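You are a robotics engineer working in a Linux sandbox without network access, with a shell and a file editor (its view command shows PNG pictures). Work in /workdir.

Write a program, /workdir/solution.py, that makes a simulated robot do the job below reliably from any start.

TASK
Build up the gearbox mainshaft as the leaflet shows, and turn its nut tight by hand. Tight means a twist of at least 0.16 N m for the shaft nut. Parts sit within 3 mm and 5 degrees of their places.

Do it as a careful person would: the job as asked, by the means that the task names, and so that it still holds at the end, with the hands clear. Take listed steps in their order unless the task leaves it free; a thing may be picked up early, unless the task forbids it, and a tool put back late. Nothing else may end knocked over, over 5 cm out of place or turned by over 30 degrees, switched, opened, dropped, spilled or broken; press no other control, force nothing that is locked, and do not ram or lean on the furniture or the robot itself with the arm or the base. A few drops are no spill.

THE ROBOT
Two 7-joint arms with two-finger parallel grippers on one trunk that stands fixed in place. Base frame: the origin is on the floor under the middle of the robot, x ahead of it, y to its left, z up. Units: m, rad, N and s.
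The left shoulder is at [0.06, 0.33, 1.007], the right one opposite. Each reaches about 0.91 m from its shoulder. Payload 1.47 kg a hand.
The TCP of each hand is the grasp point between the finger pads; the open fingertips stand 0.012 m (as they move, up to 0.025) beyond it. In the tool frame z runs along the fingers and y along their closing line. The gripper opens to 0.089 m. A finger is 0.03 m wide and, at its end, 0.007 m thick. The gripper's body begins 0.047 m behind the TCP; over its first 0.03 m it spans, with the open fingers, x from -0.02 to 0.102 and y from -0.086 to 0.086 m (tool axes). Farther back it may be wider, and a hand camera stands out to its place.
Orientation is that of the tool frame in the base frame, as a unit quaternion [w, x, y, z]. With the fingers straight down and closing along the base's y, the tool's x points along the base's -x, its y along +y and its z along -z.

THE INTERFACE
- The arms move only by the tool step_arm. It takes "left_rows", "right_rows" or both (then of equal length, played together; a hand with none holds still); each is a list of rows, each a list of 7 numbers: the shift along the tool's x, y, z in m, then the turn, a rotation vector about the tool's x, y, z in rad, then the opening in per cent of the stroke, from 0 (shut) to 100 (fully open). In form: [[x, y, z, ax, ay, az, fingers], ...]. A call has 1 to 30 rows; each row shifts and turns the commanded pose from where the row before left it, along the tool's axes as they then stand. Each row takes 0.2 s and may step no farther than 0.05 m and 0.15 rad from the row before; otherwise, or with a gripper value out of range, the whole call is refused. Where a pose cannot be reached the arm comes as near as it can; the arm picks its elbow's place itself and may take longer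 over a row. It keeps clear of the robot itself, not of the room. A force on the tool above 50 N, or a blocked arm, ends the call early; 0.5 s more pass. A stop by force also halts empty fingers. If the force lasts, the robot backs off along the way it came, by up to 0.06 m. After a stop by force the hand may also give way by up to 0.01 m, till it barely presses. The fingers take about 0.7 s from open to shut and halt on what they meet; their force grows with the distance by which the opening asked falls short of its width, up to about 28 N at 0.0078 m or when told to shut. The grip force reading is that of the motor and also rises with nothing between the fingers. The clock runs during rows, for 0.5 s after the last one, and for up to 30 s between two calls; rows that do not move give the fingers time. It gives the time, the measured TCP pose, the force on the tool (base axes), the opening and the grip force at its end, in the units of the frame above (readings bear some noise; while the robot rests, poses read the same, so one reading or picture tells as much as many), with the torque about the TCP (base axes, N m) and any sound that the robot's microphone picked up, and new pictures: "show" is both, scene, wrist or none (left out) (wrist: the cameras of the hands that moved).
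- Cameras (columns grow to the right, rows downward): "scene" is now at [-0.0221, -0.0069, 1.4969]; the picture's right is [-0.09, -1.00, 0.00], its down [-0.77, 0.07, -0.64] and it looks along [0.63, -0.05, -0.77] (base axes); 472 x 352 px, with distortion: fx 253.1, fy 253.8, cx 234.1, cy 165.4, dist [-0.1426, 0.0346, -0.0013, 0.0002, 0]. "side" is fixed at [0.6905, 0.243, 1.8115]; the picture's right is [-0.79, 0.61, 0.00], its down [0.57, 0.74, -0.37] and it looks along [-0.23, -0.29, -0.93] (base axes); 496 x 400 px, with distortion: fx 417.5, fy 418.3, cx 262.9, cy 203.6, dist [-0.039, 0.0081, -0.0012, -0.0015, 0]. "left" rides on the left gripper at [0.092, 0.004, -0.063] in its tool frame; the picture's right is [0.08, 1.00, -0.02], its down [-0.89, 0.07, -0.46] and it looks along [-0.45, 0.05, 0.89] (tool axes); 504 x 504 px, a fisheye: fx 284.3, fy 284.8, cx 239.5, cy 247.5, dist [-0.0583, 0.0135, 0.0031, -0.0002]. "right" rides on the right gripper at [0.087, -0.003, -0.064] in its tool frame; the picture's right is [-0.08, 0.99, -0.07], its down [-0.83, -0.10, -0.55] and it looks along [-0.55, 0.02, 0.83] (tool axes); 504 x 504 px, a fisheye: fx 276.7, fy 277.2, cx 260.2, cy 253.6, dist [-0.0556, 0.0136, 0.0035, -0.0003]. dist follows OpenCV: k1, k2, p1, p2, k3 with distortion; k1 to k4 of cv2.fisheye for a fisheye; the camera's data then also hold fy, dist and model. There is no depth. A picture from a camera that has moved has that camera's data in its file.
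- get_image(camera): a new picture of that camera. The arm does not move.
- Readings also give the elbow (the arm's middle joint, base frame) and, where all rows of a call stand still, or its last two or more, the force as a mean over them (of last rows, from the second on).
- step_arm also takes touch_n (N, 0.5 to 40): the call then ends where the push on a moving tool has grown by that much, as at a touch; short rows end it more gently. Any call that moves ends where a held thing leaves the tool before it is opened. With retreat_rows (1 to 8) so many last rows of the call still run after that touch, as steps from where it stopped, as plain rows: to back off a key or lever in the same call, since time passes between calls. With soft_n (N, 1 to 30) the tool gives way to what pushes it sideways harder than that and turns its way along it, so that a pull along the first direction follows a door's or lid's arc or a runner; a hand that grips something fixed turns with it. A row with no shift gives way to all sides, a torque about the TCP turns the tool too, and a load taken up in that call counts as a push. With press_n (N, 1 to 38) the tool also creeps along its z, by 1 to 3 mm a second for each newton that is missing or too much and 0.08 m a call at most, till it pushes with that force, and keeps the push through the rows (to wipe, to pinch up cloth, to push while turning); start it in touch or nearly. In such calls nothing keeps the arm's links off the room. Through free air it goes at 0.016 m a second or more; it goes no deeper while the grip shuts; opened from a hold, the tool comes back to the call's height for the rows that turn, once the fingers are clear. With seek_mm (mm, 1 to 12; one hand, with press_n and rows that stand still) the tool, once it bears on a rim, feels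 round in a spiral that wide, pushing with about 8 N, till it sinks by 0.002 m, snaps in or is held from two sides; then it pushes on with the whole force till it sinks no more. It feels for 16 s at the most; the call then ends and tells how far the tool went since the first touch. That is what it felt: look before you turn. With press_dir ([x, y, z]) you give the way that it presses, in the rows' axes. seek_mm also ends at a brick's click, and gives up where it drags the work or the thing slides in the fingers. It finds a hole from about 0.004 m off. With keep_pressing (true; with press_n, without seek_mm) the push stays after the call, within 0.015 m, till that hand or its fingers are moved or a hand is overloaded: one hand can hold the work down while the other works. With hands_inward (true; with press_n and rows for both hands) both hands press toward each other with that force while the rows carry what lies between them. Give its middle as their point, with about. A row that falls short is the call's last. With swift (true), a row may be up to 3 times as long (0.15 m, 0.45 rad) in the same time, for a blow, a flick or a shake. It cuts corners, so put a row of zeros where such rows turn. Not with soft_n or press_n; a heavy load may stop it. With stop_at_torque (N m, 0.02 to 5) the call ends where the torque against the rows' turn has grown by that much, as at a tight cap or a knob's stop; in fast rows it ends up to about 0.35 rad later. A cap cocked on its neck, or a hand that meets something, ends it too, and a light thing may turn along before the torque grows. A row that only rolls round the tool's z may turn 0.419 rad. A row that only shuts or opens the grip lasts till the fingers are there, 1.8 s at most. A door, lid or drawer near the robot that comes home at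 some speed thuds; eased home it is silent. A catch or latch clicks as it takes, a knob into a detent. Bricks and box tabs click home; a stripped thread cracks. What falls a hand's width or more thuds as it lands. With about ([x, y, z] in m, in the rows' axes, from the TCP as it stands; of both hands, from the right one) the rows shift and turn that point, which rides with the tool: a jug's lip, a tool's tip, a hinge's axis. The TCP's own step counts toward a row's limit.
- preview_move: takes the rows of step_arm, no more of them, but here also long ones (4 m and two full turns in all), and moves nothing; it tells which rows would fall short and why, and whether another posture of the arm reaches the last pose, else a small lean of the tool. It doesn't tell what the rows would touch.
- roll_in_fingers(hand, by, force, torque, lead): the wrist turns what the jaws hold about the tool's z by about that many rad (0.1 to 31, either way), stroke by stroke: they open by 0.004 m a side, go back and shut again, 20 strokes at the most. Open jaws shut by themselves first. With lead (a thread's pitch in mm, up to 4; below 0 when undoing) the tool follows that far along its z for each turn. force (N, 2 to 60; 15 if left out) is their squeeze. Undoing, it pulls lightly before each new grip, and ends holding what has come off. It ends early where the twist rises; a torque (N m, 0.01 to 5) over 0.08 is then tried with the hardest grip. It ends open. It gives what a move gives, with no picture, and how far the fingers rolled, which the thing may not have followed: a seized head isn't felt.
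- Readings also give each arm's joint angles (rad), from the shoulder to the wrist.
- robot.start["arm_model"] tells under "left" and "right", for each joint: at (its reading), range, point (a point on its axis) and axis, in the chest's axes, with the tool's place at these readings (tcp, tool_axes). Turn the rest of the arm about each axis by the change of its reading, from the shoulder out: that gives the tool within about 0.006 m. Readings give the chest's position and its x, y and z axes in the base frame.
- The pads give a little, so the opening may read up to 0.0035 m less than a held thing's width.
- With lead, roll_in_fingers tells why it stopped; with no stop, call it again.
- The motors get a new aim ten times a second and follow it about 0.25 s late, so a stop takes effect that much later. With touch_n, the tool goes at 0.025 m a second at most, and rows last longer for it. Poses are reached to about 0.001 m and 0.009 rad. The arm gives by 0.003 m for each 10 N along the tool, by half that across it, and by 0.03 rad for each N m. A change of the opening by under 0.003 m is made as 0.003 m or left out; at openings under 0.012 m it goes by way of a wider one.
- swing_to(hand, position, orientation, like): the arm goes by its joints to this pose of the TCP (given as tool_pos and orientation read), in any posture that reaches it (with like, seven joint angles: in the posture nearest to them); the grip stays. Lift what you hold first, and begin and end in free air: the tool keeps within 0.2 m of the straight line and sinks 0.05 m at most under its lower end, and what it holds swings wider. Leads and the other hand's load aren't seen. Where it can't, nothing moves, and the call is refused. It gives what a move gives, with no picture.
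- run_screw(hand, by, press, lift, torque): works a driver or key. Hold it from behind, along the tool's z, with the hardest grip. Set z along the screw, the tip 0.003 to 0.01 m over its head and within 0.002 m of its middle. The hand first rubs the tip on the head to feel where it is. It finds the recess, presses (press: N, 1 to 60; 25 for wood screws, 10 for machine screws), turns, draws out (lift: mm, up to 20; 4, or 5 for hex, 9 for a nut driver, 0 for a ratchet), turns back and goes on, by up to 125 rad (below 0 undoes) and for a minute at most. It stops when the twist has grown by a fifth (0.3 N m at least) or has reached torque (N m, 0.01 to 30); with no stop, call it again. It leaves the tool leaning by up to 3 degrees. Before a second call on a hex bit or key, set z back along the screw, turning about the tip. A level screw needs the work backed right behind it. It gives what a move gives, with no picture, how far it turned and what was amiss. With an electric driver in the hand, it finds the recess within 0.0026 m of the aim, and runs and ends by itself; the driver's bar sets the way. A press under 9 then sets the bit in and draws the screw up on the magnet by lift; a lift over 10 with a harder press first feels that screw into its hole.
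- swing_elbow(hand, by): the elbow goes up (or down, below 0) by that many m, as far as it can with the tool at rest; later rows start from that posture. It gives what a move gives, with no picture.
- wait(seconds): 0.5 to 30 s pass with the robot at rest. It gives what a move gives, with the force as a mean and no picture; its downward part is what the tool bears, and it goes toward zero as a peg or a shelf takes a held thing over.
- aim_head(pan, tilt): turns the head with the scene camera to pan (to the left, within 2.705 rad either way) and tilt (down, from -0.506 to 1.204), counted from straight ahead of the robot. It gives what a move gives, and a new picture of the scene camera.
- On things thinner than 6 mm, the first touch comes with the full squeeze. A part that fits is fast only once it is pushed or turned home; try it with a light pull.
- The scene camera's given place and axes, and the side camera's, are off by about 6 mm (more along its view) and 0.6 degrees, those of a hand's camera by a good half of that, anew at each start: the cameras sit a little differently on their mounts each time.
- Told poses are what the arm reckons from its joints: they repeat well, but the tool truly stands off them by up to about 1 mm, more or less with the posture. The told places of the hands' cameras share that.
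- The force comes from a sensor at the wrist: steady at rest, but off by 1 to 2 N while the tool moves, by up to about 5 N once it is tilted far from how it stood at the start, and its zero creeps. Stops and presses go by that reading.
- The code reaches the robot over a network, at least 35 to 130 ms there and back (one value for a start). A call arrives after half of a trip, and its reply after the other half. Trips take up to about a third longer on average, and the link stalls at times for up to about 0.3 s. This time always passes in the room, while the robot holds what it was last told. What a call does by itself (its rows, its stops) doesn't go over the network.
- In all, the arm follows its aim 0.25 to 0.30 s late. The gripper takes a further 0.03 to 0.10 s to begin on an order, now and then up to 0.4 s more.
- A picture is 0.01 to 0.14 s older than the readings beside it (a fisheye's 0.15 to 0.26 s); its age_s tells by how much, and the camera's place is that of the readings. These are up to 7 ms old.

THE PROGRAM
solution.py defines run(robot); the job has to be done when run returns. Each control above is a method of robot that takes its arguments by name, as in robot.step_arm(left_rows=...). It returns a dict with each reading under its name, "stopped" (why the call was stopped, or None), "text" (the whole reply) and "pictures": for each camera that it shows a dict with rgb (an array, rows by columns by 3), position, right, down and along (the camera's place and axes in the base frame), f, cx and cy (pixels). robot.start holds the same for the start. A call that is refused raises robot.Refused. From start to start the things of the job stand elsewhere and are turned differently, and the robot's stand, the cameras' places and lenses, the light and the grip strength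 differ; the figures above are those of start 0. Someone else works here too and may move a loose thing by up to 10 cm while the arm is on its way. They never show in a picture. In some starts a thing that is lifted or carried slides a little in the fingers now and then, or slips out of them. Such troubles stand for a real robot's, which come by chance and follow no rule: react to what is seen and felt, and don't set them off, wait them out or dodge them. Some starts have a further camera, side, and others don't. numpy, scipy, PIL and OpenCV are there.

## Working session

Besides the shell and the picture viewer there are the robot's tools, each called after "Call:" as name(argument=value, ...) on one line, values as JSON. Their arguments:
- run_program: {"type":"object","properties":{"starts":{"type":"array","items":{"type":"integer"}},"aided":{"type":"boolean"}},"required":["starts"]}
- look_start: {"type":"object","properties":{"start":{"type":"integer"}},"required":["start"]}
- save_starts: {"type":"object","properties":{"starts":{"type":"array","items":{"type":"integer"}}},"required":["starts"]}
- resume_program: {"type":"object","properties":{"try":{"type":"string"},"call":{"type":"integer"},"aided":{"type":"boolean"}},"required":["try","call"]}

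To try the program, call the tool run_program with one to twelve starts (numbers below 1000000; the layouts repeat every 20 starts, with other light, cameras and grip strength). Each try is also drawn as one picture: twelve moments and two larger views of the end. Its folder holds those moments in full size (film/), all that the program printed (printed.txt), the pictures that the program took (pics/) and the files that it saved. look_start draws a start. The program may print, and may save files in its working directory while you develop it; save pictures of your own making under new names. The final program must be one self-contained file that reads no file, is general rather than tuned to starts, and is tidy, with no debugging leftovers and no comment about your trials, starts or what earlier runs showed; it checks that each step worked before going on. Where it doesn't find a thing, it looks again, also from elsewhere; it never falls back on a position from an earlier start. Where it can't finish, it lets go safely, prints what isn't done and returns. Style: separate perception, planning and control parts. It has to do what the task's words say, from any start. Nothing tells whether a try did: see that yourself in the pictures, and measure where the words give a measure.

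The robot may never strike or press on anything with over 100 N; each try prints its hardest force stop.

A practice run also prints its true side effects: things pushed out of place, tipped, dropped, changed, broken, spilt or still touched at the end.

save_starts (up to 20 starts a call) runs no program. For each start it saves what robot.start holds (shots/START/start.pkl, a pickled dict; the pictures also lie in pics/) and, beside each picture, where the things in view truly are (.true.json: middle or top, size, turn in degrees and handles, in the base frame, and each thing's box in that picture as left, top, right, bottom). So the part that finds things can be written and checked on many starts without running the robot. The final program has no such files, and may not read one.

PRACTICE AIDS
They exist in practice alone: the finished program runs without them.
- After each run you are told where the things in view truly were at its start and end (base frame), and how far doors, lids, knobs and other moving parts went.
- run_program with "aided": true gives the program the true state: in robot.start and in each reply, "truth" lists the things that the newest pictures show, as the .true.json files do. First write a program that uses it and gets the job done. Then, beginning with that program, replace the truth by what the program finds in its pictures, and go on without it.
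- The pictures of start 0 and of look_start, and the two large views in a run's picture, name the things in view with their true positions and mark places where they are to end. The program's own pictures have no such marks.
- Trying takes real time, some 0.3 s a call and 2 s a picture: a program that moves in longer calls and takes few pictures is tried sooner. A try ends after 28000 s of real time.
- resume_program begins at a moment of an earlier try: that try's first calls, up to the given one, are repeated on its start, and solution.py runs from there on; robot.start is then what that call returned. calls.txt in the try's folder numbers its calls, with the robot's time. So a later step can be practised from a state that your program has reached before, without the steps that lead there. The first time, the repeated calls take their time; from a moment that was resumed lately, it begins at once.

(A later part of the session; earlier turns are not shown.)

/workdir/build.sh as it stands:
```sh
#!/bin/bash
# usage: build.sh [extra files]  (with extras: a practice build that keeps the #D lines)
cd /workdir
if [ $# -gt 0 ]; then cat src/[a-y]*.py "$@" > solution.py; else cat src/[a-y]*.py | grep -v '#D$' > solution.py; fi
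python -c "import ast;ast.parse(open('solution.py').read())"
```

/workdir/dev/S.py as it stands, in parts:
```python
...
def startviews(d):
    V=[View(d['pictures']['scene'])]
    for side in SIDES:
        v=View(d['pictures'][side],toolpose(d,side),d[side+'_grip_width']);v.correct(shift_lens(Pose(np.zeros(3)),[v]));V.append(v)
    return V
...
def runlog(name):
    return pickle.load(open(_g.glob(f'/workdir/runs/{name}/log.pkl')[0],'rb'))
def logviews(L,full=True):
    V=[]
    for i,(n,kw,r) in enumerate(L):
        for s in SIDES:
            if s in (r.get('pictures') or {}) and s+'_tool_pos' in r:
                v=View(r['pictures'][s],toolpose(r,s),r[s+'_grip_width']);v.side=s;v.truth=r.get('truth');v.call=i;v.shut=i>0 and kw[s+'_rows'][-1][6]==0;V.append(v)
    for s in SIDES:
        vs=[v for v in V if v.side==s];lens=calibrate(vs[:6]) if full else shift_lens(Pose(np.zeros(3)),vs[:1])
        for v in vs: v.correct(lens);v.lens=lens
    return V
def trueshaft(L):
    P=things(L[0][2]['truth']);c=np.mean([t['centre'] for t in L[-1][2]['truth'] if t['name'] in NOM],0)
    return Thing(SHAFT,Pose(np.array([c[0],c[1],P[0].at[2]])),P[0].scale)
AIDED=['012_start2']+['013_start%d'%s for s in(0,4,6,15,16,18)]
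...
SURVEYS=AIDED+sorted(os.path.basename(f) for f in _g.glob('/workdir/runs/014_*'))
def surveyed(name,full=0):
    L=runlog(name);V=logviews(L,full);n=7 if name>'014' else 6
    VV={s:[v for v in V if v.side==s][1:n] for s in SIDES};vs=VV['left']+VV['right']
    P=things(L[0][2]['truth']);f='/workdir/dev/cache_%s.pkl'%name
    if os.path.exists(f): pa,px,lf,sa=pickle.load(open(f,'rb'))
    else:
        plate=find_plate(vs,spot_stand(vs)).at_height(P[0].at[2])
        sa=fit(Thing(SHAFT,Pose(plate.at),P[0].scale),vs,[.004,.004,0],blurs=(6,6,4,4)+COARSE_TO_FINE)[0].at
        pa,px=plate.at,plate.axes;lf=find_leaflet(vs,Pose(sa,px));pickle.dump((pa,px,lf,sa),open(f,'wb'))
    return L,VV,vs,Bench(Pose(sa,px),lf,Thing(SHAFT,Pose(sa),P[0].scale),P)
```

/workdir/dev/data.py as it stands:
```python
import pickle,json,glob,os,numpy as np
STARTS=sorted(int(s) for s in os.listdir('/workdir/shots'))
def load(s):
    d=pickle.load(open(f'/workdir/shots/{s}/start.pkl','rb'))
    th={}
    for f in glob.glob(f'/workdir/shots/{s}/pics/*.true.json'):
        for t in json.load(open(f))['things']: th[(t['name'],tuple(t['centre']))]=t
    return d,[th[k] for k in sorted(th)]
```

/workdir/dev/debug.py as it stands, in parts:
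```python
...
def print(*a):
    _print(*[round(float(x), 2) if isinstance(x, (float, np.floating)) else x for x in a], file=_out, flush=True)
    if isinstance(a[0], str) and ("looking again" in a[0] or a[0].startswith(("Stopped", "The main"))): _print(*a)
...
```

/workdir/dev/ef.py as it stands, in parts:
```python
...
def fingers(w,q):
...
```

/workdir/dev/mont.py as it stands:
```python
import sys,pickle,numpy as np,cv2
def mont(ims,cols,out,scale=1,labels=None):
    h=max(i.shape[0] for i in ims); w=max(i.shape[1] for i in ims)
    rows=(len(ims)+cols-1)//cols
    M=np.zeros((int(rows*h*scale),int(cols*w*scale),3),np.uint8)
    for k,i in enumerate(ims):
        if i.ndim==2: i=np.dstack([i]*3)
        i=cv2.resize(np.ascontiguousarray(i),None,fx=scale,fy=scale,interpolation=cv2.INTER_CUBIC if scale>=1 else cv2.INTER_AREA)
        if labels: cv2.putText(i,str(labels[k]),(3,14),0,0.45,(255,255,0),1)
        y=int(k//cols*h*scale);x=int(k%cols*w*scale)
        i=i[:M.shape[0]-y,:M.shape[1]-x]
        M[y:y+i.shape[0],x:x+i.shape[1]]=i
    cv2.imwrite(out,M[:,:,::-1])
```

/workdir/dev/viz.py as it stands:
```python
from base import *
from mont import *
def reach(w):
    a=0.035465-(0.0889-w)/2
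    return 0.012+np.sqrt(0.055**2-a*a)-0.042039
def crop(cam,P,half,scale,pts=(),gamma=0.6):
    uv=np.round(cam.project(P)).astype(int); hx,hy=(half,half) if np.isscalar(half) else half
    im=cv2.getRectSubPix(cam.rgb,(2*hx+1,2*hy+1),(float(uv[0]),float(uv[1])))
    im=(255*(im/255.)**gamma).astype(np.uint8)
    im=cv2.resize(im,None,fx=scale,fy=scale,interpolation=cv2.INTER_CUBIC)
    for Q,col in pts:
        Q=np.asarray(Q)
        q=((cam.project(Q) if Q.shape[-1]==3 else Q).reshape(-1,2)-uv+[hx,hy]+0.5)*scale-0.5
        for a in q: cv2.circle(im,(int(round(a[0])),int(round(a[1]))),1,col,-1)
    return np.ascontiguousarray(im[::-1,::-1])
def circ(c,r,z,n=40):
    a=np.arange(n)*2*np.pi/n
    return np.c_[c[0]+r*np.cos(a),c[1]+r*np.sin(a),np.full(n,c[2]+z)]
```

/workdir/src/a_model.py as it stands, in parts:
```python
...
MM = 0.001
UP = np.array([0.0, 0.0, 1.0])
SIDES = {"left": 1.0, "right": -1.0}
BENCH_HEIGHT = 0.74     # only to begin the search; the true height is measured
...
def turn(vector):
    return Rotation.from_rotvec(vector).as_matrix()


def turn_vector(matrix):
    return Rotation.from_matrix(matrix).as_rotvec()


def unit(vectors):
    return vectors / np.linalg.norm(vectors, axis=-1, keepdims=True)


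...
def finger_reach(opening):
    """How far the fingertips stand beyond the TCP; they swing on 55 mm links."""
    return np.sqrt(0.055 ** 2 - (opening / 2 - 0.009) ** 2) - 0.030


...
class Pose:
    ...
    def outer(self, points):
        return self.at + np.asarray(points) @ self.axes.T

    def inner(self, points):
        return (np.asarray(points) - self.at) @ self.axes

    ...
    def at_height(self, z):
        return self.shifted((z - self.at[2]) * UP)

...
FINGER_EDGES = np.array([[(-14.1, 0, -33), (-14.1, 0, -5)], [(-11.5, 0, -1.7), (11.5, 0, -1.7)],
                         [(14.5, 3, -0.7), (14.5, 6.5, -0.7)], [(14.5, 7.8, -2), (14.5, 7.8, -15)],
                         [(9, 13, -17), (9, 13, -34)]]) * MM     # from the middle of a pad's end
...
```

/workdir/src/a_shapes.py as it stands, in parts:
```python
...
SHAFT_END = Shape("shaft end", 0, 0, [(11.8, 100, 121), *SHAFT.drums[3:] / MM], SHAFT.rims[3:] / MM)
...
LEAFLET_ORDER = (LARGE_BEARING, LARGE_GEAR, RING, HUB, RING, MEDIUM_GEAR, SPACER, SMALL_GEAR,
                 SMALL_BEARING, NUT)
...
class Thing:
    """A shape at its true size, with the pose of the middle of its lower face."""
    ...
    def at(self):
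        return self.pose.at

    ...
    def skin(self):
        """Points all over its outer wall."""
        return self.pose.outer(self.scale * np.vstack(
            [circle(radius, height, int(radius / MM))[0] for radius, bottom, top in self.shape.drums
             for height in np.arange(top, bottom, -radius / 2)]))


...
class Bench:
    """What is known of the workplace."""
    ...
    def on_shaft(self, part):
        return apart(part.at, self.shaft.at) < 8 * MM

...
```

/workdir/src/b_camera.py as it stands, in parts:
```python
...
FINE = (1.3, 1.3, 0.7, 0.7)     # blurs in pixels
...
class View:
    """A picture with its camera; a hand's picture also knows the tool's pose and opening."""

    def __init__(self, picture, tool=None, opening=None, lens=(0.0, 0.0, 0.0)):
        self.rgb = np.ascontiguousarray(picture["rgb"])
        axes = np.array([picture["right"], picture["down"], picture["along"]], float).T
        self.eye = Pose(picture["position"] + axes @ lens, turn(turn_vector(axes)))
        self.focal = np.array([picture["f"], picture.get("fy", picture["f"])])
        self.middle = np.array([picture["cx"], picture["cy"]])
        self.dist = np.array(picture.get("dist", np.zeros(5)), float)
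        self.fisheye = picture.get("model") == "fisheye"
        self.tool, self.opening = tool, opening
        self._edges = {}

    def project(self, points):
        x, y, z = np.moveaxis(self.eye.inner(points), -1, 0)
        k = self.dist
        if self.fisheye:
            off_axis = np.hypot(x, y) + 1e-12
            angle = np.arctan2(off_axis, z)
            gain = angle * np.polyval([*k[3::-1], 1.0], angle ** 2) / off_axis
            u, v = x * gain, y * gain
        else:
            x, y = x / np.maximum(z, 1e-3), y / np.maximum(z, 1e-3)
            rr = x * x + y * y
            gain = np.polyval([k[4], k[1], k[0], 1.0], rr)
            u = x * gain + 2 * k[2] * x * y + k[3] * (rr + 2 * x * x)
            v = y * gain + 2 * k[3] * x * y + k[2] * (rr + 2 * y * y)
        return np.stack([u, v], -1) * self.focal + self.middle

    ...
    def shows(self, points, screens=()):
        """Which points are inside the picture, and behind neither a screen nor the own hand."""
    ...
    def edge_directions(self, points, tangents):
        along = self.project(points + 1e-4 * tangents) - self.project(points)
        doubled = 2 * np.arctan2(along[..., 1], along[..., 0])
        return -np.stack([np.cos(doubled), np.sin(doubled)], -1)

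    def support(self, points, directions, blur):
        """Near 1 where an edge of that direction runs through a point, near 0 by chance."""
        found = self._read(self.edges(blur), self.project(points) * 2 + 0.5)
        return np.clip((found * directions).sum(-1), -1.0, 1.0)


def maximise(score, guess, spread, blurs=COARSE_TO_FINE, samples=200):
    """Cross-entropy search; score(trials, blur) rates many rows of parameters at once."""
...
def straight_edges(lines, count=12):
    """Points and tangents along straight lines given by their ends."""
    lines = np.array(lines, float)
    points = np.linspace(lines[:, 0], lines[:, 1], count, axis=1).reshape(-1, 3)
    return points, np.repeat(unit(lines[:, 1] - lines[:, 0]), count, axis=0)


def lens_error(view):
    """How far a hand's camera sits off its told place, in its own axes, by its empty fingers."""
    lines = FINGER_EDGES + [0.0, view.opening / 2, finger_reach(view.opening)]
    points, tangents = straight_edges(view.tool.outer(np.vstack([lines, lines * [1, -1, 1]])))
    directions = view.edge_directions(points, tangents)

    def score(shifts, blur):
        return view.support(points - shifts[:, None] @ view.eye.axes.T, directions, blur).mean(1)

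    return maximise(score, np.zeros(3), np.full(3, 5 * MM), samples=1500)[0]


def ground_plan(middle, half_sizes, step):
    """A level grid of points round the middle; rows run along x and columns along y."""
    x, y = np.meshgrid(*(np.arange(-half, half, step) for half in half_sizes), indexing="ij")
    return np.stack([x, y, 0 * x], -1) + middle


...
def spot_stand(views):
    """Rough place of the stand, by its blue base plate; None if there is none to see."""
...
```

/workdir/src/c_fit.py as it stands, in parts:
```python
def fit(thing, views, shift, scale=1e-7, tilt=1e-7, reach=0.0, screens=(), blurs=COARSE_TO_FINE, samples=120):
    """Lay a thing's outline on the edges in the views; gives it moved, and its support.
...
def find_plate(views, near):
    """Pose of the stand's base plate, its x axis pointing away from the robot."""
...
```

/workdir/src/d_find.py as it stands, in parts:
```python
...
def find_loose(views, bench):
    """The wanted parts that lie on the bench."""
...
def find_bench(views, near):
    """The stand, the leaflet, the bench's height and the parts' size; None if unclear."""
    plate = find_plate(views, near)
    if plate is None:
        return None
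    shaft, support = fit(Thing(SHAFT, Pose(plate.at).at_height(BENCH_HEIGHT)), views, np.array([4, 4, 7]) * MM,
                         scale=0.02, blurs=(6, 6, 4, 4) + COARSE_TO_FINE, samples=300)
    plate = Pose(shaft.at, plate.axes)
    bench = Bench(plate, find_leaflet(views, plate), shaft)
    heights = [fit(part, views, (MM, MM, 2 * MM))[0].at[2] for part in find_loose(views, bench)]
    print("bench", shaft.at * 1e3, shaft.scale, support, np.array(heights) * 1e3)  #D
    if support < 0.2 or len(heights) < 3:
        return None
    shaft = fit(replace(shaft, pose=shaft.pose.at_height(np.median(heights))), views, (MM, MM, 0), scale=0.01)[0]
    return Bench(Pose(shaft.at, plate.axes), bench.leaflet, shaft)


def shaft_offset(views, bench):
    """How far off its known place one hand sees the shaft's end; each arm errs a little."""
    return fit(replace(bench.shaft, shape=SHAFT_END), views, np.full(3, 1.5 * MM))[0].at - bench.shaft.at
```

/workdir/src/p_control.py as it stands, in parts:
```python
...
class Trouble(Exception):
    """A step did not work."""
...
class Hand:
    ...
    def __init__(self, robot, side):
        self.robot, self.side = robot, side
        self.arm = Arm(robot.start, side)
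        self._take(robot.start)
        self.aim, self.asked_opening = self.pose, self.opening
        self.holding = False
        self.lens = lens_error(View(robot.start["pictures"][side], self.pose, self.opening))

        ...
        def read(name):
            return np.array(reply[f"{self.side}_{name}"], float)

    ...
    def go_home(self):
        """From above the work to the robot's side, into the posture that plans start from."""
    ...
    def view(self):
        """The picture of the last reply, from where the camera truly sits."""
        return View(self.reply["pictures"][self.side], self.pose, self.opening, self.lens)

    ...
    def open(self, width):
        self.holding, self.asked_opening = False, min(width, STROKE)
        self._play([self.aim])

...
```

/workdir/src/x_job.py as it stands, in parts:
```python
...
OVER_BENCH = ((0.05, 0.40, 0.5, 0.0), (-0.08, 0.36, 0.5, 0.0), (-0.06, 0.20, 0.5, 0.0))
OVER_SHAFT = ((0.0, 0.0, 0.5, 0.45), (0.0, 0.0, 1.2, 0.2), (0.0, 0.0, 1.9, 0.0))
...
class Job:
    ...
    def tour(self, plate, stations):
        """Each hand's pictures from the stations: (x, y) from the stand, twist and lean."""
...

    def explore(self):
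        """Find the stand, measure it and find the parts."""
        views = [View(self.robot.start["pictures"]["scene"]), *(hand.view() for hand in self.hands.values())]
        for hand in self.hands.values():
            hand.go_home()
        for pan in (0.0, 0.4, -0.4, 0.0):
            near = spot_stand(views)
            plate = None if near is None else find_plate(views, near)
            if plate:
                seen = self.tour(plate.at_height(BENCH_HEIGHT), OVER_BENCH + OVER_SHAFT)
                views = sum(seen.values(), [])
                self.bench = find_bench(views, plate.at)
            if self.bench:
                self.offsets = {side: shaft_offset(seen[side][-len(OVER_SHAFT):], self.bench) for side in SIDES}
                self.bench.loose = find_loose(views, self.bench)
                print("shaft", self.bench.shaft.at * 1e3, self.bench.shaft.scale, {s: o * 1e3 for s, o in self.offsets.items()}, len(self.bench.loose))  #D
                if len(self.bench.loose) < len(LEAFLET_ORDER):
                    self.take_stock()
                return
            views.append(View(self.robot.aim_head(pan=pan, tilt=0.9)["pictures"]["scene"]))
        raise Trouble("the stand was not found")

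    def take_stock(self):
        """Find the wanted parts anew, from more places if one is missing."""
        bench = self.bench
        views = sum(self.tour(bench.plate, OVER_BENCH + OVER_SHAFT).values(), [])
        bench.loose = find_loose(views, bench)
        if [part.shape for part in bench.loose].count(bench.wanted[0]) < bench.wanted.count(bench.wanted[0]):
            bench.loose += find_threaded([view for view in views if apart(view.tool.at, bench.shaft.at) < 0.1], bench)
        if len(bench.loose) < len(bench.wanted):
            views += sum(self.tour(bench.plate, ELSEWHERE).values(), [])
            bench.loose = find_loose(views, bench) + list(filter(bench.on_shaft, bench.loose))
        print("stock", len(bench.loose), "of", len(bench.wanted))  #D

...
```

Call:
run_program(starts=[101,105], aided=true)

```text
start 101: the program ran to its end; ended at 730 s after 319 calls; force stops 0; side effects: none; picture: runs/015_start101/film.png
truly, at the start (base frame, m): large bearing middle [0.44, -0.05, 0.741], turned 3.0 degrees; large gear middle [0.394, 0.3, 0.746], turned -90.0 degrees; synchro hub middle [0.525, -0.081, 0.745], turned 73.0 degrees; medium gear middle [0.641, -0.226, 0.744], turned 98.0 degrees; bronze spacer middle [0.412, 0.03, 0.739], turned 150.0 degrees; small gear middle [0.551, 0.165, 0.74], turned -56.0 degrees; small bearing middle [0.472, -0.211, 0.739], turned -127.0 degrees; synchro ring middle [0.631, -0.028, 0.737], turned 11.0 degrees; synchro ring middle [0.566, 0.405, 0.737], turned 176.0 degrees; shaft nut middle [0.489, 0.267, 0.74], turned 173.0 degrees
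truly, at the end (base frame, m): large bearing middle [0.551, 0.043, 0.77], turned 12.0 degrees; large gear middle [0.551, 0.043, 0.789], turned 160.0 degrees; synchro hub middle [0.551, 0.043, 0.814], turned 59.0 degrees; medium gear middle [0.551, 0.043, 0.836], turned 128.0 degrees; bronze spacer middle [0.552, 0.043, 0.853], turned 150.0 degrees; small gear middle [0.552, 0.043, 0.865], turned -80.0 degrees; small bearing middle [0.551, 0.043, 0.878], turned -88.0 degrees; synchro ring middle [0.551, 0.043, 0.825], turned 23.0 degrees; shaft nut middle [0.552, 0.043, 0.89], turned -46.0 degrees
small gear: it is no longer where it was; looking again
The mainshaft is built up and its nut is tight.

start 105: the program ran to its end; ended at 750 s after 301 calls; force stops 0; side effects: none; picture: runs/015_start105/film.png
truly, at the start (base frame, m): large bearing middle [0.447, 0.251, 0.749], turned -162.0 degrees; large gear middle [0.408, 0.085, 0.754], turned -100.0 degrees; synchro hub middle [0.403, -0.054, 0.754], turned 130.0 degrees; medium gear middle [0.435, -0.156, 0.753], turned 15.0 degrees; bronze spacer middle [0.322, 0.426, 0.748], turned 15.0 degrees; small gear middle [0.492, -0.082, 0.749], turned -35.0 degrees; small bearing middle [0.335, 0.054, 0.748], turned 108.0 degrees; synchro ring middle [0.589, -0.27, 0.746], turned 168.0 degrees; synchro ring middle [0.495, -0.365, 0.746], turned 100.0 degrees; shaft nut middle [0.609, -0.18, 0.748], turned 97.0 degrees; mainshaft leaflet middle [0.72, 0.034, 0.874], turned -74.0 degrees
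truly, at the end (base frame, m): large bearing middle [0.508, 0.009, 0.778], turned 130.0 degrees; large gear middle [0.509, 0.009, 0.797], turned 170.0 degrees; synchro hub middle [0.509, 0.009, 0.821], turned 141.0 degrees; medium gear middle [0.508, 0.009, 0.843], turned 45.0 degrees; bronze spacer middle [0.509, 0.009, 0.859], turned -105.0 degrees; small gear middle [0.509, 0.008, 0.871], turned -65.0 degrees; small bearing middle [0.508, 0.009, 0.884], turned 99.0 degrees; synchro ring middle [0.509, 0.009, 0.832], turned -130.0 degrees; synchro ring middle [0.508, 0.009, 0.809], turned -179.0 degrees; shaft nut middle [0.508, 0.009, 0.896], turned 130.0 degrees
synchro ring: the fingers did not close on it; looking again
The mainshaft is built up and its nut is tight.
```

```bash
cd /workdir; cut -c1-150 runs/015_start101/out.txt; grep -B12 -A8 "looking again" runs/015_start105/out.txt | cut -c1-150
```

```text
bench [550.   42.5 727.1] 1.02 0.31 [732.8 731.  732.5 731.5 731.  732.6 732.2 731.5 729.8 731. ]
shaft [549.3  42.6 731.5] 0.99 {'left': array([ 2.7, -1.4,  1.7]), 'right': array([0.1, 0.6, 1.4])} 10
===== large bearing left 0.63 0.52 0.7 cost 1.30  call 33
    near[35] TRUE [-0.6  1.5  2.4] 0 | [-0.2  1.6 -0. ] like 0.62 0.06
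    near[37] TRUE [0.8 1.4 0.5] 0 | [-1.2 -0.7  1.8] like 0.52 0.4
    shut[41] TRUE [1.1 0.1 0.5] 0 | w 0.35 inhand [ 3.1  0.4 -0.7] [-1.2 -1.7] 0.40
    over[45] TRUE [1.5 0.  0.2] 0 | inhand [1.5 0.1 0.2] [-1.1 -1. ] 0.42 shaft [ 1.4  1.  -0. ] 0.62
      gap 92.6 F [-0.3  1.   0.6]
      gap 92.7 F [-0.5  0.6  1.6]
      seek 12.3 F [0.1 0.2 0.1]
      gap 5.4 F [-0.4  0.2  1.1]
      gap 5.1 F [-0.5  0.   0.7]
      [52 122s] stopped in row 2 (left hand): it sank and bears again, or is held from two sides; the commanded pose is now th 
      seek -0.1 F [ 0.9 -0.6  0.9]
      gap -0.1 F [ 0.4 -0.4  1.6]
    end [-0.8  2.6 -0.1]
    seat[56] TRUE [ 1.5 -0.8  2.4] 0 | [-0.   0.  -0.4] tilt 2.64 0.47 0.44
===== large gear left 0.63 1.92 -0.0 cost 1.27  call 60
    near[62] TRUE [-0.4  0.8  1.9] 0 | [-0.5  2.5 -0. ] like 0.59 0.01
    near[64] TRUE [0.8 0.6 0.6] 0 | [ 0.2 -1.1  1.4] like 0.4 0.17
    shut[68] TRUE [ 0.1 -1.3  0.6] 0 | w 0.13 inhand [ 1.6 -1.4 -0.4] [-0.3  0.1] 0.40
    over[72] TRUE [0.3 0.9 0.3] 0 | inhand [ 5.1  1.  -0.1] [0.4 0.2] 0.32 shaft [ 0.7  0.6 -0. ] 0.61
      gap 77.2 F [-0.7  0.3  0.8]
      gap 77.3 F [-0.6  0.   0.9]
      seek -0.1 F [ 1.  -0.9  6.7]
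      gap -0.1 F [ 0.1 -0.6  1.7]
    end [-0.8  1.4 -0.1]
    seat[79] TRUE [2.7 0.3 1.6] 0 | [ 0.   0.  -0.3] tilt 1.92 0.35 0.28
===== synchro ring right 0.0 -0.17 -0.0 cost 0.12 RELAY call 83
    near[85] TRUE [2.3 0.9 1.6] 0 | [-4.5 -0.1 -0. ] like 0.67 0.04
    near[87] TRUE [2.8 0.5 0.5] 0 | [-0.5  0.6  1.1] like 0.75 0.13
    shut[91] TRUE [ 3.  -0.5  0.5] 0 | w 0.35 inhand [ 0.9 -0.6 -1.3] [-0.5 -0.4] 0.75
===== synchro ring left 0.63 1.22 -0.0 cost 1.01  call 99
    near[101] TRUE [-0.5  1.2  1.6] 0 | [ 0.4  0.7 -0. ] like 0.55 0.11
    near[103] TRUE [ 1.4  1.  -0.7] 0 | [-0.9 -1.7  2.2] like 0.58 0.29
    shut[107] TRUE [ 1.7  0.1 -0.7] 0 | w -0.05 inhand [ 0.3 -0.7 -0. ] [-0.2  2.3] 0.46
    over[111] TRUE [ 1.6  0.3 -0. ] 0 | inhand [ 3.9 -0.7 -0.8] [-0.5  0.5] 0.47 shaft [ 0.1  0.6 -0. ] 0.58
      gap 4.0 F [ 0.1 -0.1 -0.1]
      gap 3.5 F [ 0.1  0.1 -0.1]
      [115 254s] stopped in row 2 (left hand): it sank and bears again, or is held from two sides; the commanded pose is now th 
      seek -0.2 F [0.8 0.1 1.4]
      gap -0.2 F [ 0.9 -0.2  0.8]
    end [-3.5  0.9 -0.2]
    seat[119] TRUE [0.7 0.4 1.9] 0 | [ 0.   0.  -1.5] tilt 2.39 0.48 0.48
===== synchro hub left 0.63 0.17 -0.0 cost 1.08  call 122
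    near[124] TRUE [-2.   1.1  1.7] 0 | [2.8 0.4 0. ] like 0.53 0.28
    near[126] TRUE [1.4 1.3 0.1] 0 | [-3.3 -0.8  1.6] like 0.47 0.12
    shut[130] TRUE [1.2 0.3 0.1] 0 | w -0.01 inhand [-0.1 -0.2  0.1] [-0.5 -1.1] 0.32
    over[134] TRUE [1.  0.7 1.1] 0 | inhand [ 0.6 -0.4  0.3] [-0.3 -1.2] 0.31 shaft [ 0.2  0.5 -0. ] 0.53
      gap 52.9 F [ 0.   0.2 -0.2]
      gap 51.7 F [-0.2  1.9 -0.2]
      gap 52.3 F [0.8 1.6 0. ]
      [139 294s] stopped in row 2 (left hand): it sank and bears again, or is held from two sides; the commanded pose is now th 
      seek 43.1 F [-0.2  0.8  1.4]
      gap 42.7 F [0.3 0.2 1.1]
      [141 304s] stopped in row 2 (left hand): it sank and bears again, or is held from two sides; the commanded pose is now th 
      seek -0.4 F [-0.2  0.3  2.4]
      gap -0.4 F [ 0.3 -0.1  2. ]
    end [-1.4  1.5 -0.4]
    seat[145] TRUE [1.7 0.4 2.2] 0 | [-0.  -0.  -0.6] tilt 1.89 0.43 0.43
===== synchro ring left 0.63 0.7 0.7 cost 0.82  call 148
    near[150] TRUE [-0.9  1.8  1.6] 0 | [ 4.8 -1.7 -0. ] like 0.62 0.05
    near[152] TRUE [0.6 1.2 0. ] 0 | [-1.5 -0.5  1.6] like 0.66 0.13
    shut[156] TRUE [ 0.7 -0.2  0. ] 0 | w 0.35 inhand [-1.2 -0.6  1. ] [-0.9  2.8] 0.49
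    over[160] TRUE [1.3 0.  0.5] 0 | inhand [ 1.2 -0.5  0.8] [-0.1  0.4] 0.47 shaft [ 1.7  0.9 -0. ] 0.54
      gap 3.2 F [0.3 0.  0.5]
      gap 2.4 F [0.2 0.1 0. ]
      [163 353s] stopped in row 2 (left hand): it sank and bears again, or is held from two sides; the commanded pose is now th 
      seek -1.0 F [0.7 0.  1.3]
      gap -1.0 F [ 0.7 -0.1  0.9]
    end [-0.8  2.7 -1. ]
    seat[167] TRUE [1.4 0.6 1.2] 0 | [ 0.  -0.  -0.4] tilt 6.21 0.39 0.39
===== medium gear right 0.0 -0.35 0.17 cost 0.31  call 171
    near[173] TRUE [1.6 0.  1.9] 0 | [1.  0.5 0. ] like 0.7 0.18
    near[175] TRUE [ 1.7 -0.2  1.5] 0 | [-0.   0.3  0.3] like 0.7 0.23
    shut[179] TRUE [ 1.1 -1.5  1.5] 0 | w -0.21 inhand [ 0.  -0.9 -0.1] [0.4 0.6] 0.51
    over[183] TRUE [ 1.1 -0.8  1.5] 0 | inhand [ 0.5  0.1 -0.2] [ 1.  -0.4] 0.51 shaft [ 0.2 -0.6  0. ] 0.66
      gap 18.2 F [ 0.8  1.7 -0.5]
      gap -1.0 F [0.1 0.6 1.5]
    end [ 0.8  0.2 -1. ]
    seat[189] TRUE [1.7 0.1 1.7] 0 | [ 0.  -0.   2.7] tilt 4.67 0.41 0.36
===== bronze spacer left 0.0 -0.0 -0.0 cost 0.02  call 192
    near[194] TRUE [-0.4  1.1  1.7] 0 | [ 2.9  0.2 -0. ] like 0.71 0.02
    near[196] TRUE [0.1 0.8 0.5] 0 | [-0.4  0.3  1.3] like 0.66 0.28
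    shut[200] TRUE [0.1 0.8 0.5] 0 | w -0.17 inhand [ 1.6 -0.2 -1.2] [-1.1 -2.5] 0.56
    over[204] TRUE [-0.5 -0.2  0.3] 0 | inhand [ 2.1 -0.7 -1.6] [ 0.2 -3.1] 0.64 shaft [-0.6  0.9  0. ] 0.57
      gap 7.3 F [-0.3  0.5  0.4]
      gap 7.3 F [-0.1  0.6  0.3]
      [207 430s] stopped in row 2 (left hand): it sank and bears again, or is held from two sides; the commanded pose is now th 
      seek -0.9 F [0.3 0.1 0.7]
      gap -0.9 F [0.  0.1 0.6]
    end [-0.5  1.2 -0.9]
    seat[211] TRUE [1.7 0.4 2.2] 0 | [-0.   0.  -0.7] tilt 3.68 0.55 0.55
===== small gear left 0.0 0.35 -0.0 cost 0.02  call 214
    near[216] TRUE [-0.1  1.1  1.8] 0 | [ 5.2 -1.3  0. ] like 0.65 0.08
    near[218] TRUE [-96.9  10.7  -2.4] 0 | [-2.6 -0.6  4.2] like 0.03 19.47
small gear: it is no longer where it was; looking again
stock 3 of 3
===== small gear left 0.0 0.35 -0.0 cost 0.03  call 250
    near[252] TRUE [-1.5  1.9  1.8] 0 | [4.3 0.4 0. ] like 0.65 0.16
    near[254] TRUE [-0.9  1.2  0.9] 0 | [-0.8  0.4  0.9] like 0.6 0.06
    shut[258] TRUE [-1.2  0.3  0.9] 0 | w -0.29 inhand [-0.3 -0.7  0.4] [-1.3  0.2] 0.49
    over[262] TRUE [-0.5  0.7  2.3] 0 | inhand [-0.2 -0.2  1.2] [ 1.4 -1.6] 0.46 shaft [-0.6  0.2  0. ] 0.36
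      gap 33.8 F [0.  0.7 1.6]
      gap 32.7 F [0.4 1.8 0.3]
      gap 21.7 F [0.5 1.2 1.3]
      gap 21.7 F [0.6 0.7 1.3]
      [269 540s] stopped in row 2 (left hand): it sank and bears again, or is held from two sides; the commanded pose is now th 
      seek -1.1 F [0.  0.  1.7]
      gap -1.1 F [ 0.1 -0.1  1.6]
    end [ 0.4  1.2 -1.1]
    seat[273] TRUE [2.7 0.4 1.7] 0 | [-0.  -0.  -0.6] tilt 5.23 0.42 0.41
===== small bearing right 0.0 -0.52 0.17 cost 0.08  call 276
    near[278] TRUE [1.1 0.7 1.7] 0 | [ 0.5  1.3 -0. ] like 0.68 0.04
    near[280] TRUE [1.7 0.3 0.2] 0 | [-0.3  0.6  1.5] like 0.63 0.18
    shut[284] TRUE [ 1.3 -1.   0.2] 0 | w -0.12 inhand [-0.7 -1.2 -0.2] [-1.3  2. ] 0.57
    over[288] TRUE [ 0.5 -1.   0.2] 0 | inhand [ 1.6 -0.4 -2.1] [-0.3 -2.6] 0.57 shaft [-6.9 -1.7 -0. ] 0.50
      gap 0.1 F [0.1 0.2 1.6]
    end [0.9 0.1 0.1]
    seat[292] TRUE [1.7 0.1 2.2] 0 | [ 0.  -0.  -0.7] tilt 1.44 0.55 0.55
===== shaft nut left 0.0 0.52 -0.0 cost 0.02  call 295
    near[297] TRUE [-0.9  1.2  2.3] 0 | [-1.3  2.2 -0. ] like 0.68 0.12
    near[299] TRUE [ 0.6  0.6 -0.7] 0 | [-1.6 -0.3  2.9] like 0.63 0.17
    shut[303] TRUE [ 1.5  0.1 -0.7] 0 | w -0.16 inhand [ 0.1 -0.4 -0.3] [-0.3  1.5] 0.43
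    over[307] TRUE [ 2.   0.8 -1.2] 0 | inhand [ 2.1 -0.4 -1.5] [-0.1 -1.6] 0.35 shaft [0. 0. 0.] 0.00
      gap 5.7 F [ 0.3 -0.3  0.5]
      gap 4.5 F [-0.3  0.1  0.5]
      gap 4.8 F [0.  0.2 0.2]
      [311 611s] stopped in row 2 (left hand): it sank and bears again, or is held from two sides; the commanded pose is now th 
      seek 0.8 F [0.2 0.  0.9]
      gap 0.8 F [ 0.3 -0.1  0.9]
    end [-1.1  1.6  7.1]
      [313] rolled 16.41
      [314 710s] the twist at the wrist rose to the torque asked for 5.39
      [315 722s] the twist at the wrist rose to the torque asked for 0.02
    seat[318] TRUE [ 2.2 -1.5  2.2] 0 | [-0.   0.   1.4] tilt 8.71 0.37 0.53
The mainshaft is built up and its nut is tight.
calls 320 clock 729.6 cpu 38
    shut[69] TRUE [-0.1 -0.   1. ] 0 | w -0.16 inhand [ 4.7 -1.3  0. ] [-0.3 -1.7] 0.39
    over[73] TRUE [-0.2  0.9  0.5] 0 | inhand [1.1 0.4 0.4] [ 0.4 -1.1] 0.41 shaft [ 0.9 -0.2 -0. ] 0.46
      gap 69.0 F [ 0.  -1.2 -0.6]
      gap 54.5 F [ 0.5 -1.1 -0.4]
      gap 38.8 F [ 0.1 -0.9 -0.3]
      gap 0.1 F [ 0.2 -0.7  0.5]
    end [0.3 0.1 0.1]
    seat[82] TRUE [0.3 0.8 0.2] 0 | [-0.  -0.   0.2] tilt 0.51 0.43 0.51
===== synchro ring right 0.63 -1.05 -0.0 cost 0.98  call 86
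    near[88] TRUE [-1.  -0.5  0.2] 0 | [-0.6 -1.3 -0. ] like 0.64 0.19
    near[90] TRUE [ 0.8 -0.4 -1.3] 0 | [-1.   1.6  1.5] like 0.69 0.05
    shut[94] TRUE [96.2 26.  -1.3] 0 | w -48.72 inhand [-0.2 -5.  -3.1] [-2.8 -6. ] 0.24
synchro ring: the fingers did not close on it; looking again
stock 8 of 8
===== synchro ring right 0.63 -1.4 -0.0 cost 0.99  call 127
    near[129] TRUE [-1.3 -0.2  0.2] 0 | [-1.4 -2.4  0. ] like 0.73 0.12
    near[131] TRUE [ 0.  -0.1 -0.7] 0 | [-0.3  1.3  0.9] like 0.75 0.06
    shut[135] TRUE [ 0.  -0.1 -0.7] 0 | w 0.48 inhand [0.1 0.6 0.1] [0.6 1.7] 0.59
    over[139] TRUE [ 0.5 -0.2  0.1] 0 | inhand [ 0.9 -0.4  0.6] [0.4 1.2] 0.60 shaft [ 0.9 -0.9  0. ] 0.59
      gap 1.2 F [-0.3  0.3 -0.1]
      [142 312s] stopped in row 2 (right hand): it sank and bears again, or is held from two sides; the commanded pose is now t 
```

```bash
cd /workdir && python - <<'E'
p='src/b_camera.py';s=open(p).read()
s=s.replace("opening=None, lens=(0.0, 0.0, 0.0)):","opening=None):")
s=s.replace('''self.eye = Pose(picture["position"] + axes @ lens, turn(turn_vector(axes)))''','''self.eye = self.told = Pose(np.array(picture["position"], float), turn(turn_vector(axes)))''')
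s=s.replace('''    def project''','''    def correct(self, lens):
        """Apply the camera's true pose, given in the axes of its told one."""
        self.eye = self.told @ lens
        return self

    def project''')
a=s.index('def lens_error');b=s.index('def ground_plan')
s=s[:a]+'''def shift_lens(lens, views):
    """Correct the place of a hand's camera by the edges of its own empty fingers."""
    outlines = []
    for view in views:
        lines = FINGER_EDGES + [0.0, view.opening / 2, finger_reach(view.opening)]
        points, tangents = straight_edges(view.tool.outer(np.vstack([lines, lines * [1, -1, 1]])))
        outlines.append((view.correct(lens), points, view.edge_directions(points, tangents)))

    def score(shifts, blur):
        return np.mean([view.support(points - shifts[:, None] @ view.eye.axes.T, directions, blur).mean(1)
                        for view, points, directions in outlines], 0)

    return lens @ Pose(maximise(score, np.zeros(3), np.full(3, 5 * MM), samples=1500)[0])


'''+s[b:]
open(p,'w').write(s)
p='src/p_control.py';s=open(p).read()
s=s.replace('''lens_error(View(robot.start["pictures"][side], self.pose, self.opening))''','''shift_lens(Pose(np.zeros(3)), [View(robot.start["pictures"][side], self.pose, self.opening)])''').replace("self.opening, self.lens)","self.opening).correct(self.lens)")
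open(p,'w').write(s)
E
cat > src/e_cal.py <<'E'
def turn_lens(lens, views, bench, LEVEL=3.0, PRIOR=0.2):
    """Turn a hand's camera about its fingertips till its sightings of each thing meet."""
    sightings = []
    for thing in [*bench.loose, replace(bench.shaft, shape=SHAFT_END)]:
        mark, screens = 0.85 * thing.height * UP, [] if bench.on_shaft(thing) else bench.built
        fits = [(view, *fit(thing, [view], (MM, MM, 0), reach=6 * MM, screens=screens, blurs=2 * FINE, samples=60))
                for view in views if view.shows(thing.skin(), screens).mean() > 0.9
                and np.linalg.norm(view.eye.at - thing.at) < 0.5]
        rays = [(view.eye, unit(view.eye.inner(seen.at + mark))) for view, seen, support in fits if support > 0.25]
        if len(rays) > 1:
            sightings.append((mark, rays))
    tips = views[0].eye.inner(views[0].tool.at)

    def about_tips(twist):
        return Pose(tips - turn(twist) @ tips, turn(twist))

    def misses(twist):
        errors, feet = [PRIOR * twist], []
        for mark, rays in sightings:
            eyes = np.array([(eye @ about_tips(twist)).at for eye, _ in rays])
            lines = np.array([eye.axes @ turn(twist) @ ray for eye, ray in rays])
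            across = np.eye(3) - lines[:, :, None] * lines[:, None]
            meeting = np.linalg.solve(across.sum(0), np.einsum("nij,nj->i", across, eyes))
            errors.append((unit(meeting - eyes) - lines).ravel())
            feet.append((meeting - mark)[2])
        return np.concatenate([*errors, LEVEL * (feet - np.mean(feet))])

    r = least_squares(misses, np.zeros(3), loss="cauchy", f_scale=0.003)
    turn_lens.info = (len(r.fun), np.median(abs(r.fun)))  #D
    return shift_lens(lens @ about_tips(r.x), views[::2])


E
python - <<'E'
p='dev/S.py';s=open(p).read()
s=s.replace("calibrate(vs[:6]) if full else shift_lens","shift_lens").replace("n=7 if name>'014' else 6","n=7 if name>'014' else 6")
open(p,'w').write(s)
E
cd dev && cat > t29.py <<'E'
from S import *
import sys
out=[]
for name in SURVEYS:
    L,VV,vs,b=surveyed(name);o=[]
    sh=trueshaft(L) if name in AIDED else trueshaft(runlog('015'+name[3:])) if name[-3:] in('101','105') else None
    for side in SIDES:
        V=VV[side];l0=V[0].lens;row=[]
        for mode in(None,0.0,3.0):
            for v in V: v.correct(l0)
            l=l0 if mode is None else turn_lens(l0,V,b,mode)
            for v in V: v.correct(l)
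            E=[];S=[]
            for p in b.loose:
                if sum(v.shows(p.skin(),[b.shaft]).mean()>.9 and np.linalg.norm(v.eye.at-p.at)<.42 for v in V)>2:
                    a,s=fit(p,V,[.001]*3);E.append(a.at-p.at);S.append(s)
            E=np.array(E)*1e3;e=(shaft_offset(V[-3:],b)+b.shaft.at-(sh or b.shaft).at)*1e3
            row.append([np.sqrt((E**2).sum(1).mean()),np.sqrt(E.var(0).sum()),np.mean(S),*e])
            if mode is not None: o+=[np.degrees(turn_vector(l.axes)).round(1)]
        out.append(row);row=np.array(row);print(name[9:],side[0],*o[-2:],'rms',row[:,0].round(1),'sup',row[:,2],'tip',row[0,3:].round(1),row[2,3:].round(1),'*'*bool(sh))
out=np.array(out);print(np.sqrt((out**2).mean(0)))
E
time python t29.py
```

```text
2 l [0.1 0.  0. ] [0.  0.  0.1] rms [1.4 1.6 1.3] sup [0.63 0.64 0.64] tip [ 0.3 -0.1  0.9] [ 0.2 -0.1  0.3] *
2 r [-0.2  0.2 -0.1] [-0.1  0.3 -0.1] rms [1.3 2.  1.5] sup [0.53 0.57 0.57] tip [0.2 0.5 1.3] [0.4 0.5 1.4] *
0 l [-0.1 -0.1  0. ] [-0.2 -0.1  0. ] rms [1.1 1.2 1.4] sup [0.61 0.61 0.61] tip [0.7 0.  0.3] [0.7 0.2 0.3] *
0 r [-0.  -0.2 -0.1] [-0.1 -0.2 -0.1] rms [1.8 2.2 2.2] sup [0.41 0.42 0.42] tip [ 0.3 -0.8 -1. ] [ 0.3 -0.7 -1. ] *
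4 l [-0.  -0.2 -0.1] [ 0.  -0.2 -0.1] rms [2.  1.8 2.1] sup [0.52 0.53 0.53] tip [-0.3 -0.4 -0.9] [ 0.  -0.7 -1.3] *
4 r [ 0.2 -0.1  0.2] [ 0.2 -0.1  0.2] rms [1.2 0.9 0.9] sup [0.55 0.56 0.56] tip [0.5 0.  0.6] [0.5 0.3 0.4] *
6 l [0.1 0.2 0.2] [0.1 0.1 0.2] rms [1.5 1.  1.1] sup [0.7  0.71 0.71] tip [ 0.5 -0.5  0.1] [ 0.2 -0.2  0. ] *
6 r [ 0.2  0.  -0.4] [ 0.2  0.1 -0.4] rms [2.1 1.7 1.9] sup [0.42 0.47 0.47] tip [0.1 0.9 1.3] [-0.2  0.6  1. ] *
15 l [-0.1 -0.  -0.2] [ 0.1  0.  -0.1] rms [0.9 0.9 1. ] sup [0.66 0.67 0.67] tip [0.2 0.1 0.5] [0.2 0.1 0.2] *
15 r [-0.3  0.3 -0.1] [-0.3  0.3 -0.1] rms [1.9 1.3 1.5] sup [0.71 0.74 0.74] tip [-0.1 -0.3 -0.3] [ 0.1 -0.4 -0. ] *
16 l [ 0.  -0.  -0.3] [ 0.1 -0.  -0.3] rms [1.6 2.4 2.2] sup [0.38 0.39 0.38] tip [-0.1 -0.1 -0.2] [ 0.  -0.4 -0.4] *
16 r [ 0.2 -0.   0.7] [ 0.3 -0.   0.7] rms [2.8 3.4 3.4] sup [0.41 0.49 0.48] tip [-0.6  0.5 -1.9] [-0.1  1.2 -2.7] *
18 l [-0.2  0.1 -0.1] [-0.2  0.1 -0.1] rms [1.1 1.  0.9] sup [0.58 0.59 0.59] tip [ 0.1 -0.2  0.3] [ 0.1 -0.3  0.1] *
18 r [ 0.1  0.  -0.3] [ 0.1  0.1 -0.3] rms [1.  1.4 1.1] sup [0.51 0.54 0.54] tip [ 0.1  0.3 -0. ] [-0.1 -0.1 -0. ] *
101 l [-0.   0.2  0.4] [-0.   0.2  0.4] rms [2.8 1.4 1.6] sup [0.47 0.51 0.51] tip [ 0.7 -1.1 -0.6] [ 0.2 -0.4 -0.4] *
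101 r [-0.2  0.5  0.4] [-0.2  0.5  0.4] rms [3.5 2.  2. ] sup [0.54 0.63 0.63] tip [-1.5 -0.1 -2.1] [-0.9  1.1 -0.8] *
103 l [-0.1  0.1  0.1] [-0.1  0.   0.1] rms [1.  0.9 0.7] sup [0.55 0.57 0.57] tip [ 0.1  0.7 -0.1] [0.  0.9 0.5] 
103 r [0.1 0.2 0.2] [0.1 0.2 0.2] rms [2.5 1.7 1.7] sup [0.49 0.52 0.52] tip [ 0.2 -0.2  0.1] [ 0.1 -0.1  0.3] 
105 l [-0.1  0.1  0. ] [0. 0. 0.] rms [1.1 1.4 1.2] sup [0.6  0.61 0.61] tip [ 0.  -0.2 -0.1] [-0.   0.   0.1] *
105 r [ 0.4 -0.2 -0.3] [ 0.4 -0.2 -0.3] rms [2.3 0.8 0.7] sup [0.55 0.59 0.59] tip [0.2 0.  1.6] [-0.2 -0.4  0.8] *
107 l [-0.   0.2 -0.1] [-0.   0.1 -0.1] rms [1.7 1.4 1.4] sup [0.48 0.49 0.49] tip [-0.3 -0.5 -0.7] [-0.6 -0.2 -0.4] 
107 r [ 0.1 -0.  -0.2] [ 0.2 -0.1 -0.2] rms [1.1 1.  1.1] sup [0.69 0.71 0.7 ] tip [-0.1  0.3  0.4] [-0.4 -0.1  0. ] 
108 l [ 0.3 -0.3 -0.4] [ 0.4 -0.3 -0.3] rms [2.7 0.9 1.1] sup [0.47 0.54 0.54] tip [-0.4 -0.1  1.2] [ 0.1 -0.9  0.4] 
108 r [-0.1 -0.2  0. ] [-0.1 -0.2  0. ] rms [1.  1.2 1.2] sup [0.5  0.51 0.51] tip [ 0.5 -0.8  0.5] [ 0.3 -1.   0.5] 
109 l [-0.4 -0.   0. ] [-0.5 -0.   0. ] rms [3.2 1.4 0.9] sup [0.57 0.6  0.6 ] tip [ 0.4  0.1 -0.6] [ 0.4  0.3 -0.1] 
109 r [ 0.   0.6 -0.2] [ 0.   0.6 -0.2] rms [2.2 1.1 1. ] sup [0.56 0.62 0.62] tip [-0.2  0.4  1.3] [0.2 0.7 0.7] 
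110 l [-0.  -0.1  0. ] [-0.1 -0.1  0. ] rms [1.5 1.3 1.1] sup [0.66 0.66 0.66] tip [-0.8 -0.3  1. ] [-0.7 -0.4  1. ] 
110 r [ 0.2  0.1 -0.4] [ 0.3 -0.  -0.4] rms [2.5 1.3 1. ] sup [0.62 0.66 0.66] tip [-0.1  0.2  1.3] [-0.2 -0.1  0.5] 
111 l [-0.1 -0.2  0.3] [-0.  -0.1  0.3] rms [2.2 2.2 1.9] sup [0.59 0.64 0.64] tip [-0.5 -0.6  0.7] [-0.2 -0.6  0.8] 
111 r [-0.   0.1 -0.4] [-0.2  0.1 -0.4] rms [1.4 1.3 1.1] sup [0.54 0.59 0.59] tip [-0.6  1.1 -0.3] [-0.6  0.7 -0.3] 
112 l [-0.1 -0.5 -0.2] [-0.1 -0.5 -0.2] rms [2.3 0.9 0.9] sup [0.5  0.56 0.56] tip [-0.  -0.6  0.4] [ 0.3 -1.3  0.1] 
112 r [-0.1  0.  -0. ] [ 0.1  0.1 -0. ] rms [1.3 1.  1.3] sup [0.6  0.6  0.59] tip [ 0.1 -0.  -0.3] [ 0.1  0.  -0.2] 
113 l [-0.3  0.3  0.1] [-0.3  0.3  0.1] rms [3.4 1.5 1.4] sup [0.43 0.45 0.44] tip [ 1.3 -0.6 -1.3] [ 1.  -0.2 -1. ] 
113 r [0.2 0.1 0. ] [0.3 0.1 0. ] rms [1.2 1.6 1.7] sup [0.56 0.57 0.57] tip [ 0.2  0.4 -0.6] [ 0.1  0.4 -1.2] 
114 l [-0.2 -0.1 -0.1] [-0.2 -0.1 -0.1] rms [2.4 1.5 1.4] sup [0.5  0.51 0.51] tip [ 0.5  0.1 -0.3] [ 0.6 -0.1 -0.2] 
114 r [-0.   0.3 -0.1] [-0.   0.3 -0.1] rms [2.2 1.7 1.6] sup [0.65 0.68 0.68] tip [-0.2  0.2  0.6] [-0.1  0.2  0.5] 
117 l [-0.1  0.2  0. ] [-0.2  0.2  0. ] rms [1.7 2.  1.8] sup [0.56 0.58 0.58] tip [ 0.4  0.2 -1.2] [ 0.2  0.4 -1. ] 
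117 r [0.1 0.2 0. ] [0.1 0.2 0. ] rms [2.3 1.7 1.7] sup [0.52 0.54 0.55] tip [ 0.1  0.2 -0. ] [ 0.3  0.4 -0.4] 
[[2.   1.15 0.55 0.48 0.47 0.89]
 [1.56 1.03 0.58 0.4  0.55 0.77]
 [1.52 0.97 0.58 0.39 0.55 0.76]]
real	1m57.911s
user	1m58.242s
sys	0m2.503s
```

```bash
cd /workdir && python - <<'E'
p='src/e_cal.py';s=open(p).read()
s=s.replace(", LEVEL=3.0, PRIOR=0.2","").replace("sightings.append((mark, rays))","sightings.append(rays)").replace("errors, feet = [PRIOR * twist], []","errors = [0.2 * twist]").replace("for mark, rays in sightings","for rays in sightings").replace("            feet.append((meeting - mark)[2])\n","").replace("np.concatenate([*errors, LEVEL * (feet - np.mean(feet))])","np.concatenate(errors)")
s=s.replace('''    r = least_squares(misses, np.zeros(3), loss="cauchy", f_scale=0.003)
    turn_lens.info = (len(r.fun), np.median(abs(r.fun)))  #D
    return shift_lens(lens @ about_tips(r.x), views[::2])''','''    twist = least_squares(misses, np.zeros(3), loss="cauchy", f_scale=0.003).x
    return shift_lens(lens @ about_tips(twist), views[::2])''')
open(p,'w').write(s)
p='src/d_find.py';s=open(p).read()
s=s.replace('''"""The stand, the leaflet, the bench's height and the parts' size; None if unclear."""''','''"""The stand, the leaflet and the parts, at their true height and size; None if unclear."""''')
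a=s.index("    heights = [fit");b=s.index("def shaft_offset")
s=s[:a]+'''    parts = [fit(part, views, (MM, MM, 2 * MM), screens=[shaft])[0] for part in find_loose(views, bench)]
    print("bench", shaft.at * 1e3, shaft.scale, support, np.array([p.at[2] for p in parts]) * 1e3)  #D
    if support < 0.2 or len(parts) < 3:
        return None
    height = np.median([part.at[2] for part in parts])
    shaft = fit(replace(shaft, pose=shaft.pose.at_height(height)), views, (MM, MM, 0), scale=0.01)[0]
    return Bench(Pose(shaft.at, plate.axes), bench.leaflet, shaft,
                 [Thing(part.shape, part.pose.at_height(height), shaft.scale) for part in parts])


'''+s[b:]
open(p,'w').write(s)
p='src/x_job.py';s=open(p).read()
a=s.index("    def explore");b=s.index("    def take_stock")
s=s[:a]+'''    def measure(self, plate):
        """Survey the bench round the plate, true up the cameras by it, and map it."""
        seen = self.tour(plate.at_height(BENCH_HEIGHT), OVER_BENCH + OVER_SHAFT)
        views = sum(seen.values(), [])
        rough = find_bench(views, plate.at)
        if rough:
            for side, hand in self.hands.items():
                hand.lens = turn_lens(hand.lens, seen[side], rough)
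                for view in seen[side]:
                    view.correct(hand.lens)
            self.bench = find_bench(views, plate.at) or rough
            self.offsets = {side: shaft_offset(seen[side][-len(OVER_SHAFT):], self.bench) for side in SIDES}
            print("shaft", self.bench.shaft.at * 1e3, self.bench.shaft.scale, {s: o * 1e3 for s, o in self.offsets.items()}, len(self.bench.loose))  #D
        return views

    def explore(self):
        """Find the stand and the parts."""
        views = [View(self.robot.start["pictures"]["scene"]), *(hand.view() for hand in self.hands.values())]
        for hand in self.hands.values():
            hand.go_home()
        for pan in (0.0, 0.4, -0.4, 0.0):
            near = spot_stand(views)
            plate = None if near is None else find_plate(views, near)
            if plate:
                views = self.measure(plate)
            if self.bench:
                break
            views.append(View(self.robot.aim_head(pan=pan, tilt=0.9)["pictures"]["scene"]))
        else:
            raise Trouble("the stand was not found")
        if len(self.bench.loose) < len(LEAFLET_ORDER):
            self.take_stock()

'''+s[b:]
open(p,'w').write(s)
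E
./build.sh dev/debug.py
cat > dev/st.py <<'E'
import re,glob,sys,numpy as np
np.set_printoptions(precision=1,suppress=True,linewidth=200)
num=lambda s:[float(x) for x in re.findall(r'-?\d+\.?\d*',s)]
R={}
for f in sorted(sum([glob.glob('/workdir/runs/%s/out.txt'%a) for a in sys.argv[2:]],[])):
    for blk in open(f).read().split('===== ')[1:]:
        if 'looking again' in blk: continue
        L=blk.split('\n');name=' '.join(L[0].split()[:2]);lean=L[0].split()[3];n=0
        for l in L[1:]:
            m=re.match(r'    (\w+)(\[\d+\])? (.*)',l)
            if m and ('TRUE' in l or m[1]=='end'):
                tag=m[1]
                if tag=='near': n+=1;tag+=str(n)
                R.setdefault((tag,name),[]).append(num(m[3]))
for (tag,name),r in sorted(R.items()):
    if tag in sys.argv[1].split(','):
        r=np.array(r);print('%5s %13s %2d'%(tag,name,len(r)),' | '.join(('%.2f %.2f %.2f' if abs(c).max()<1 else '%.1f %.1f %.1f')%(c.min(),np.median(c),c.max()) for c in r.T))
E
```

```text
(no output)
```

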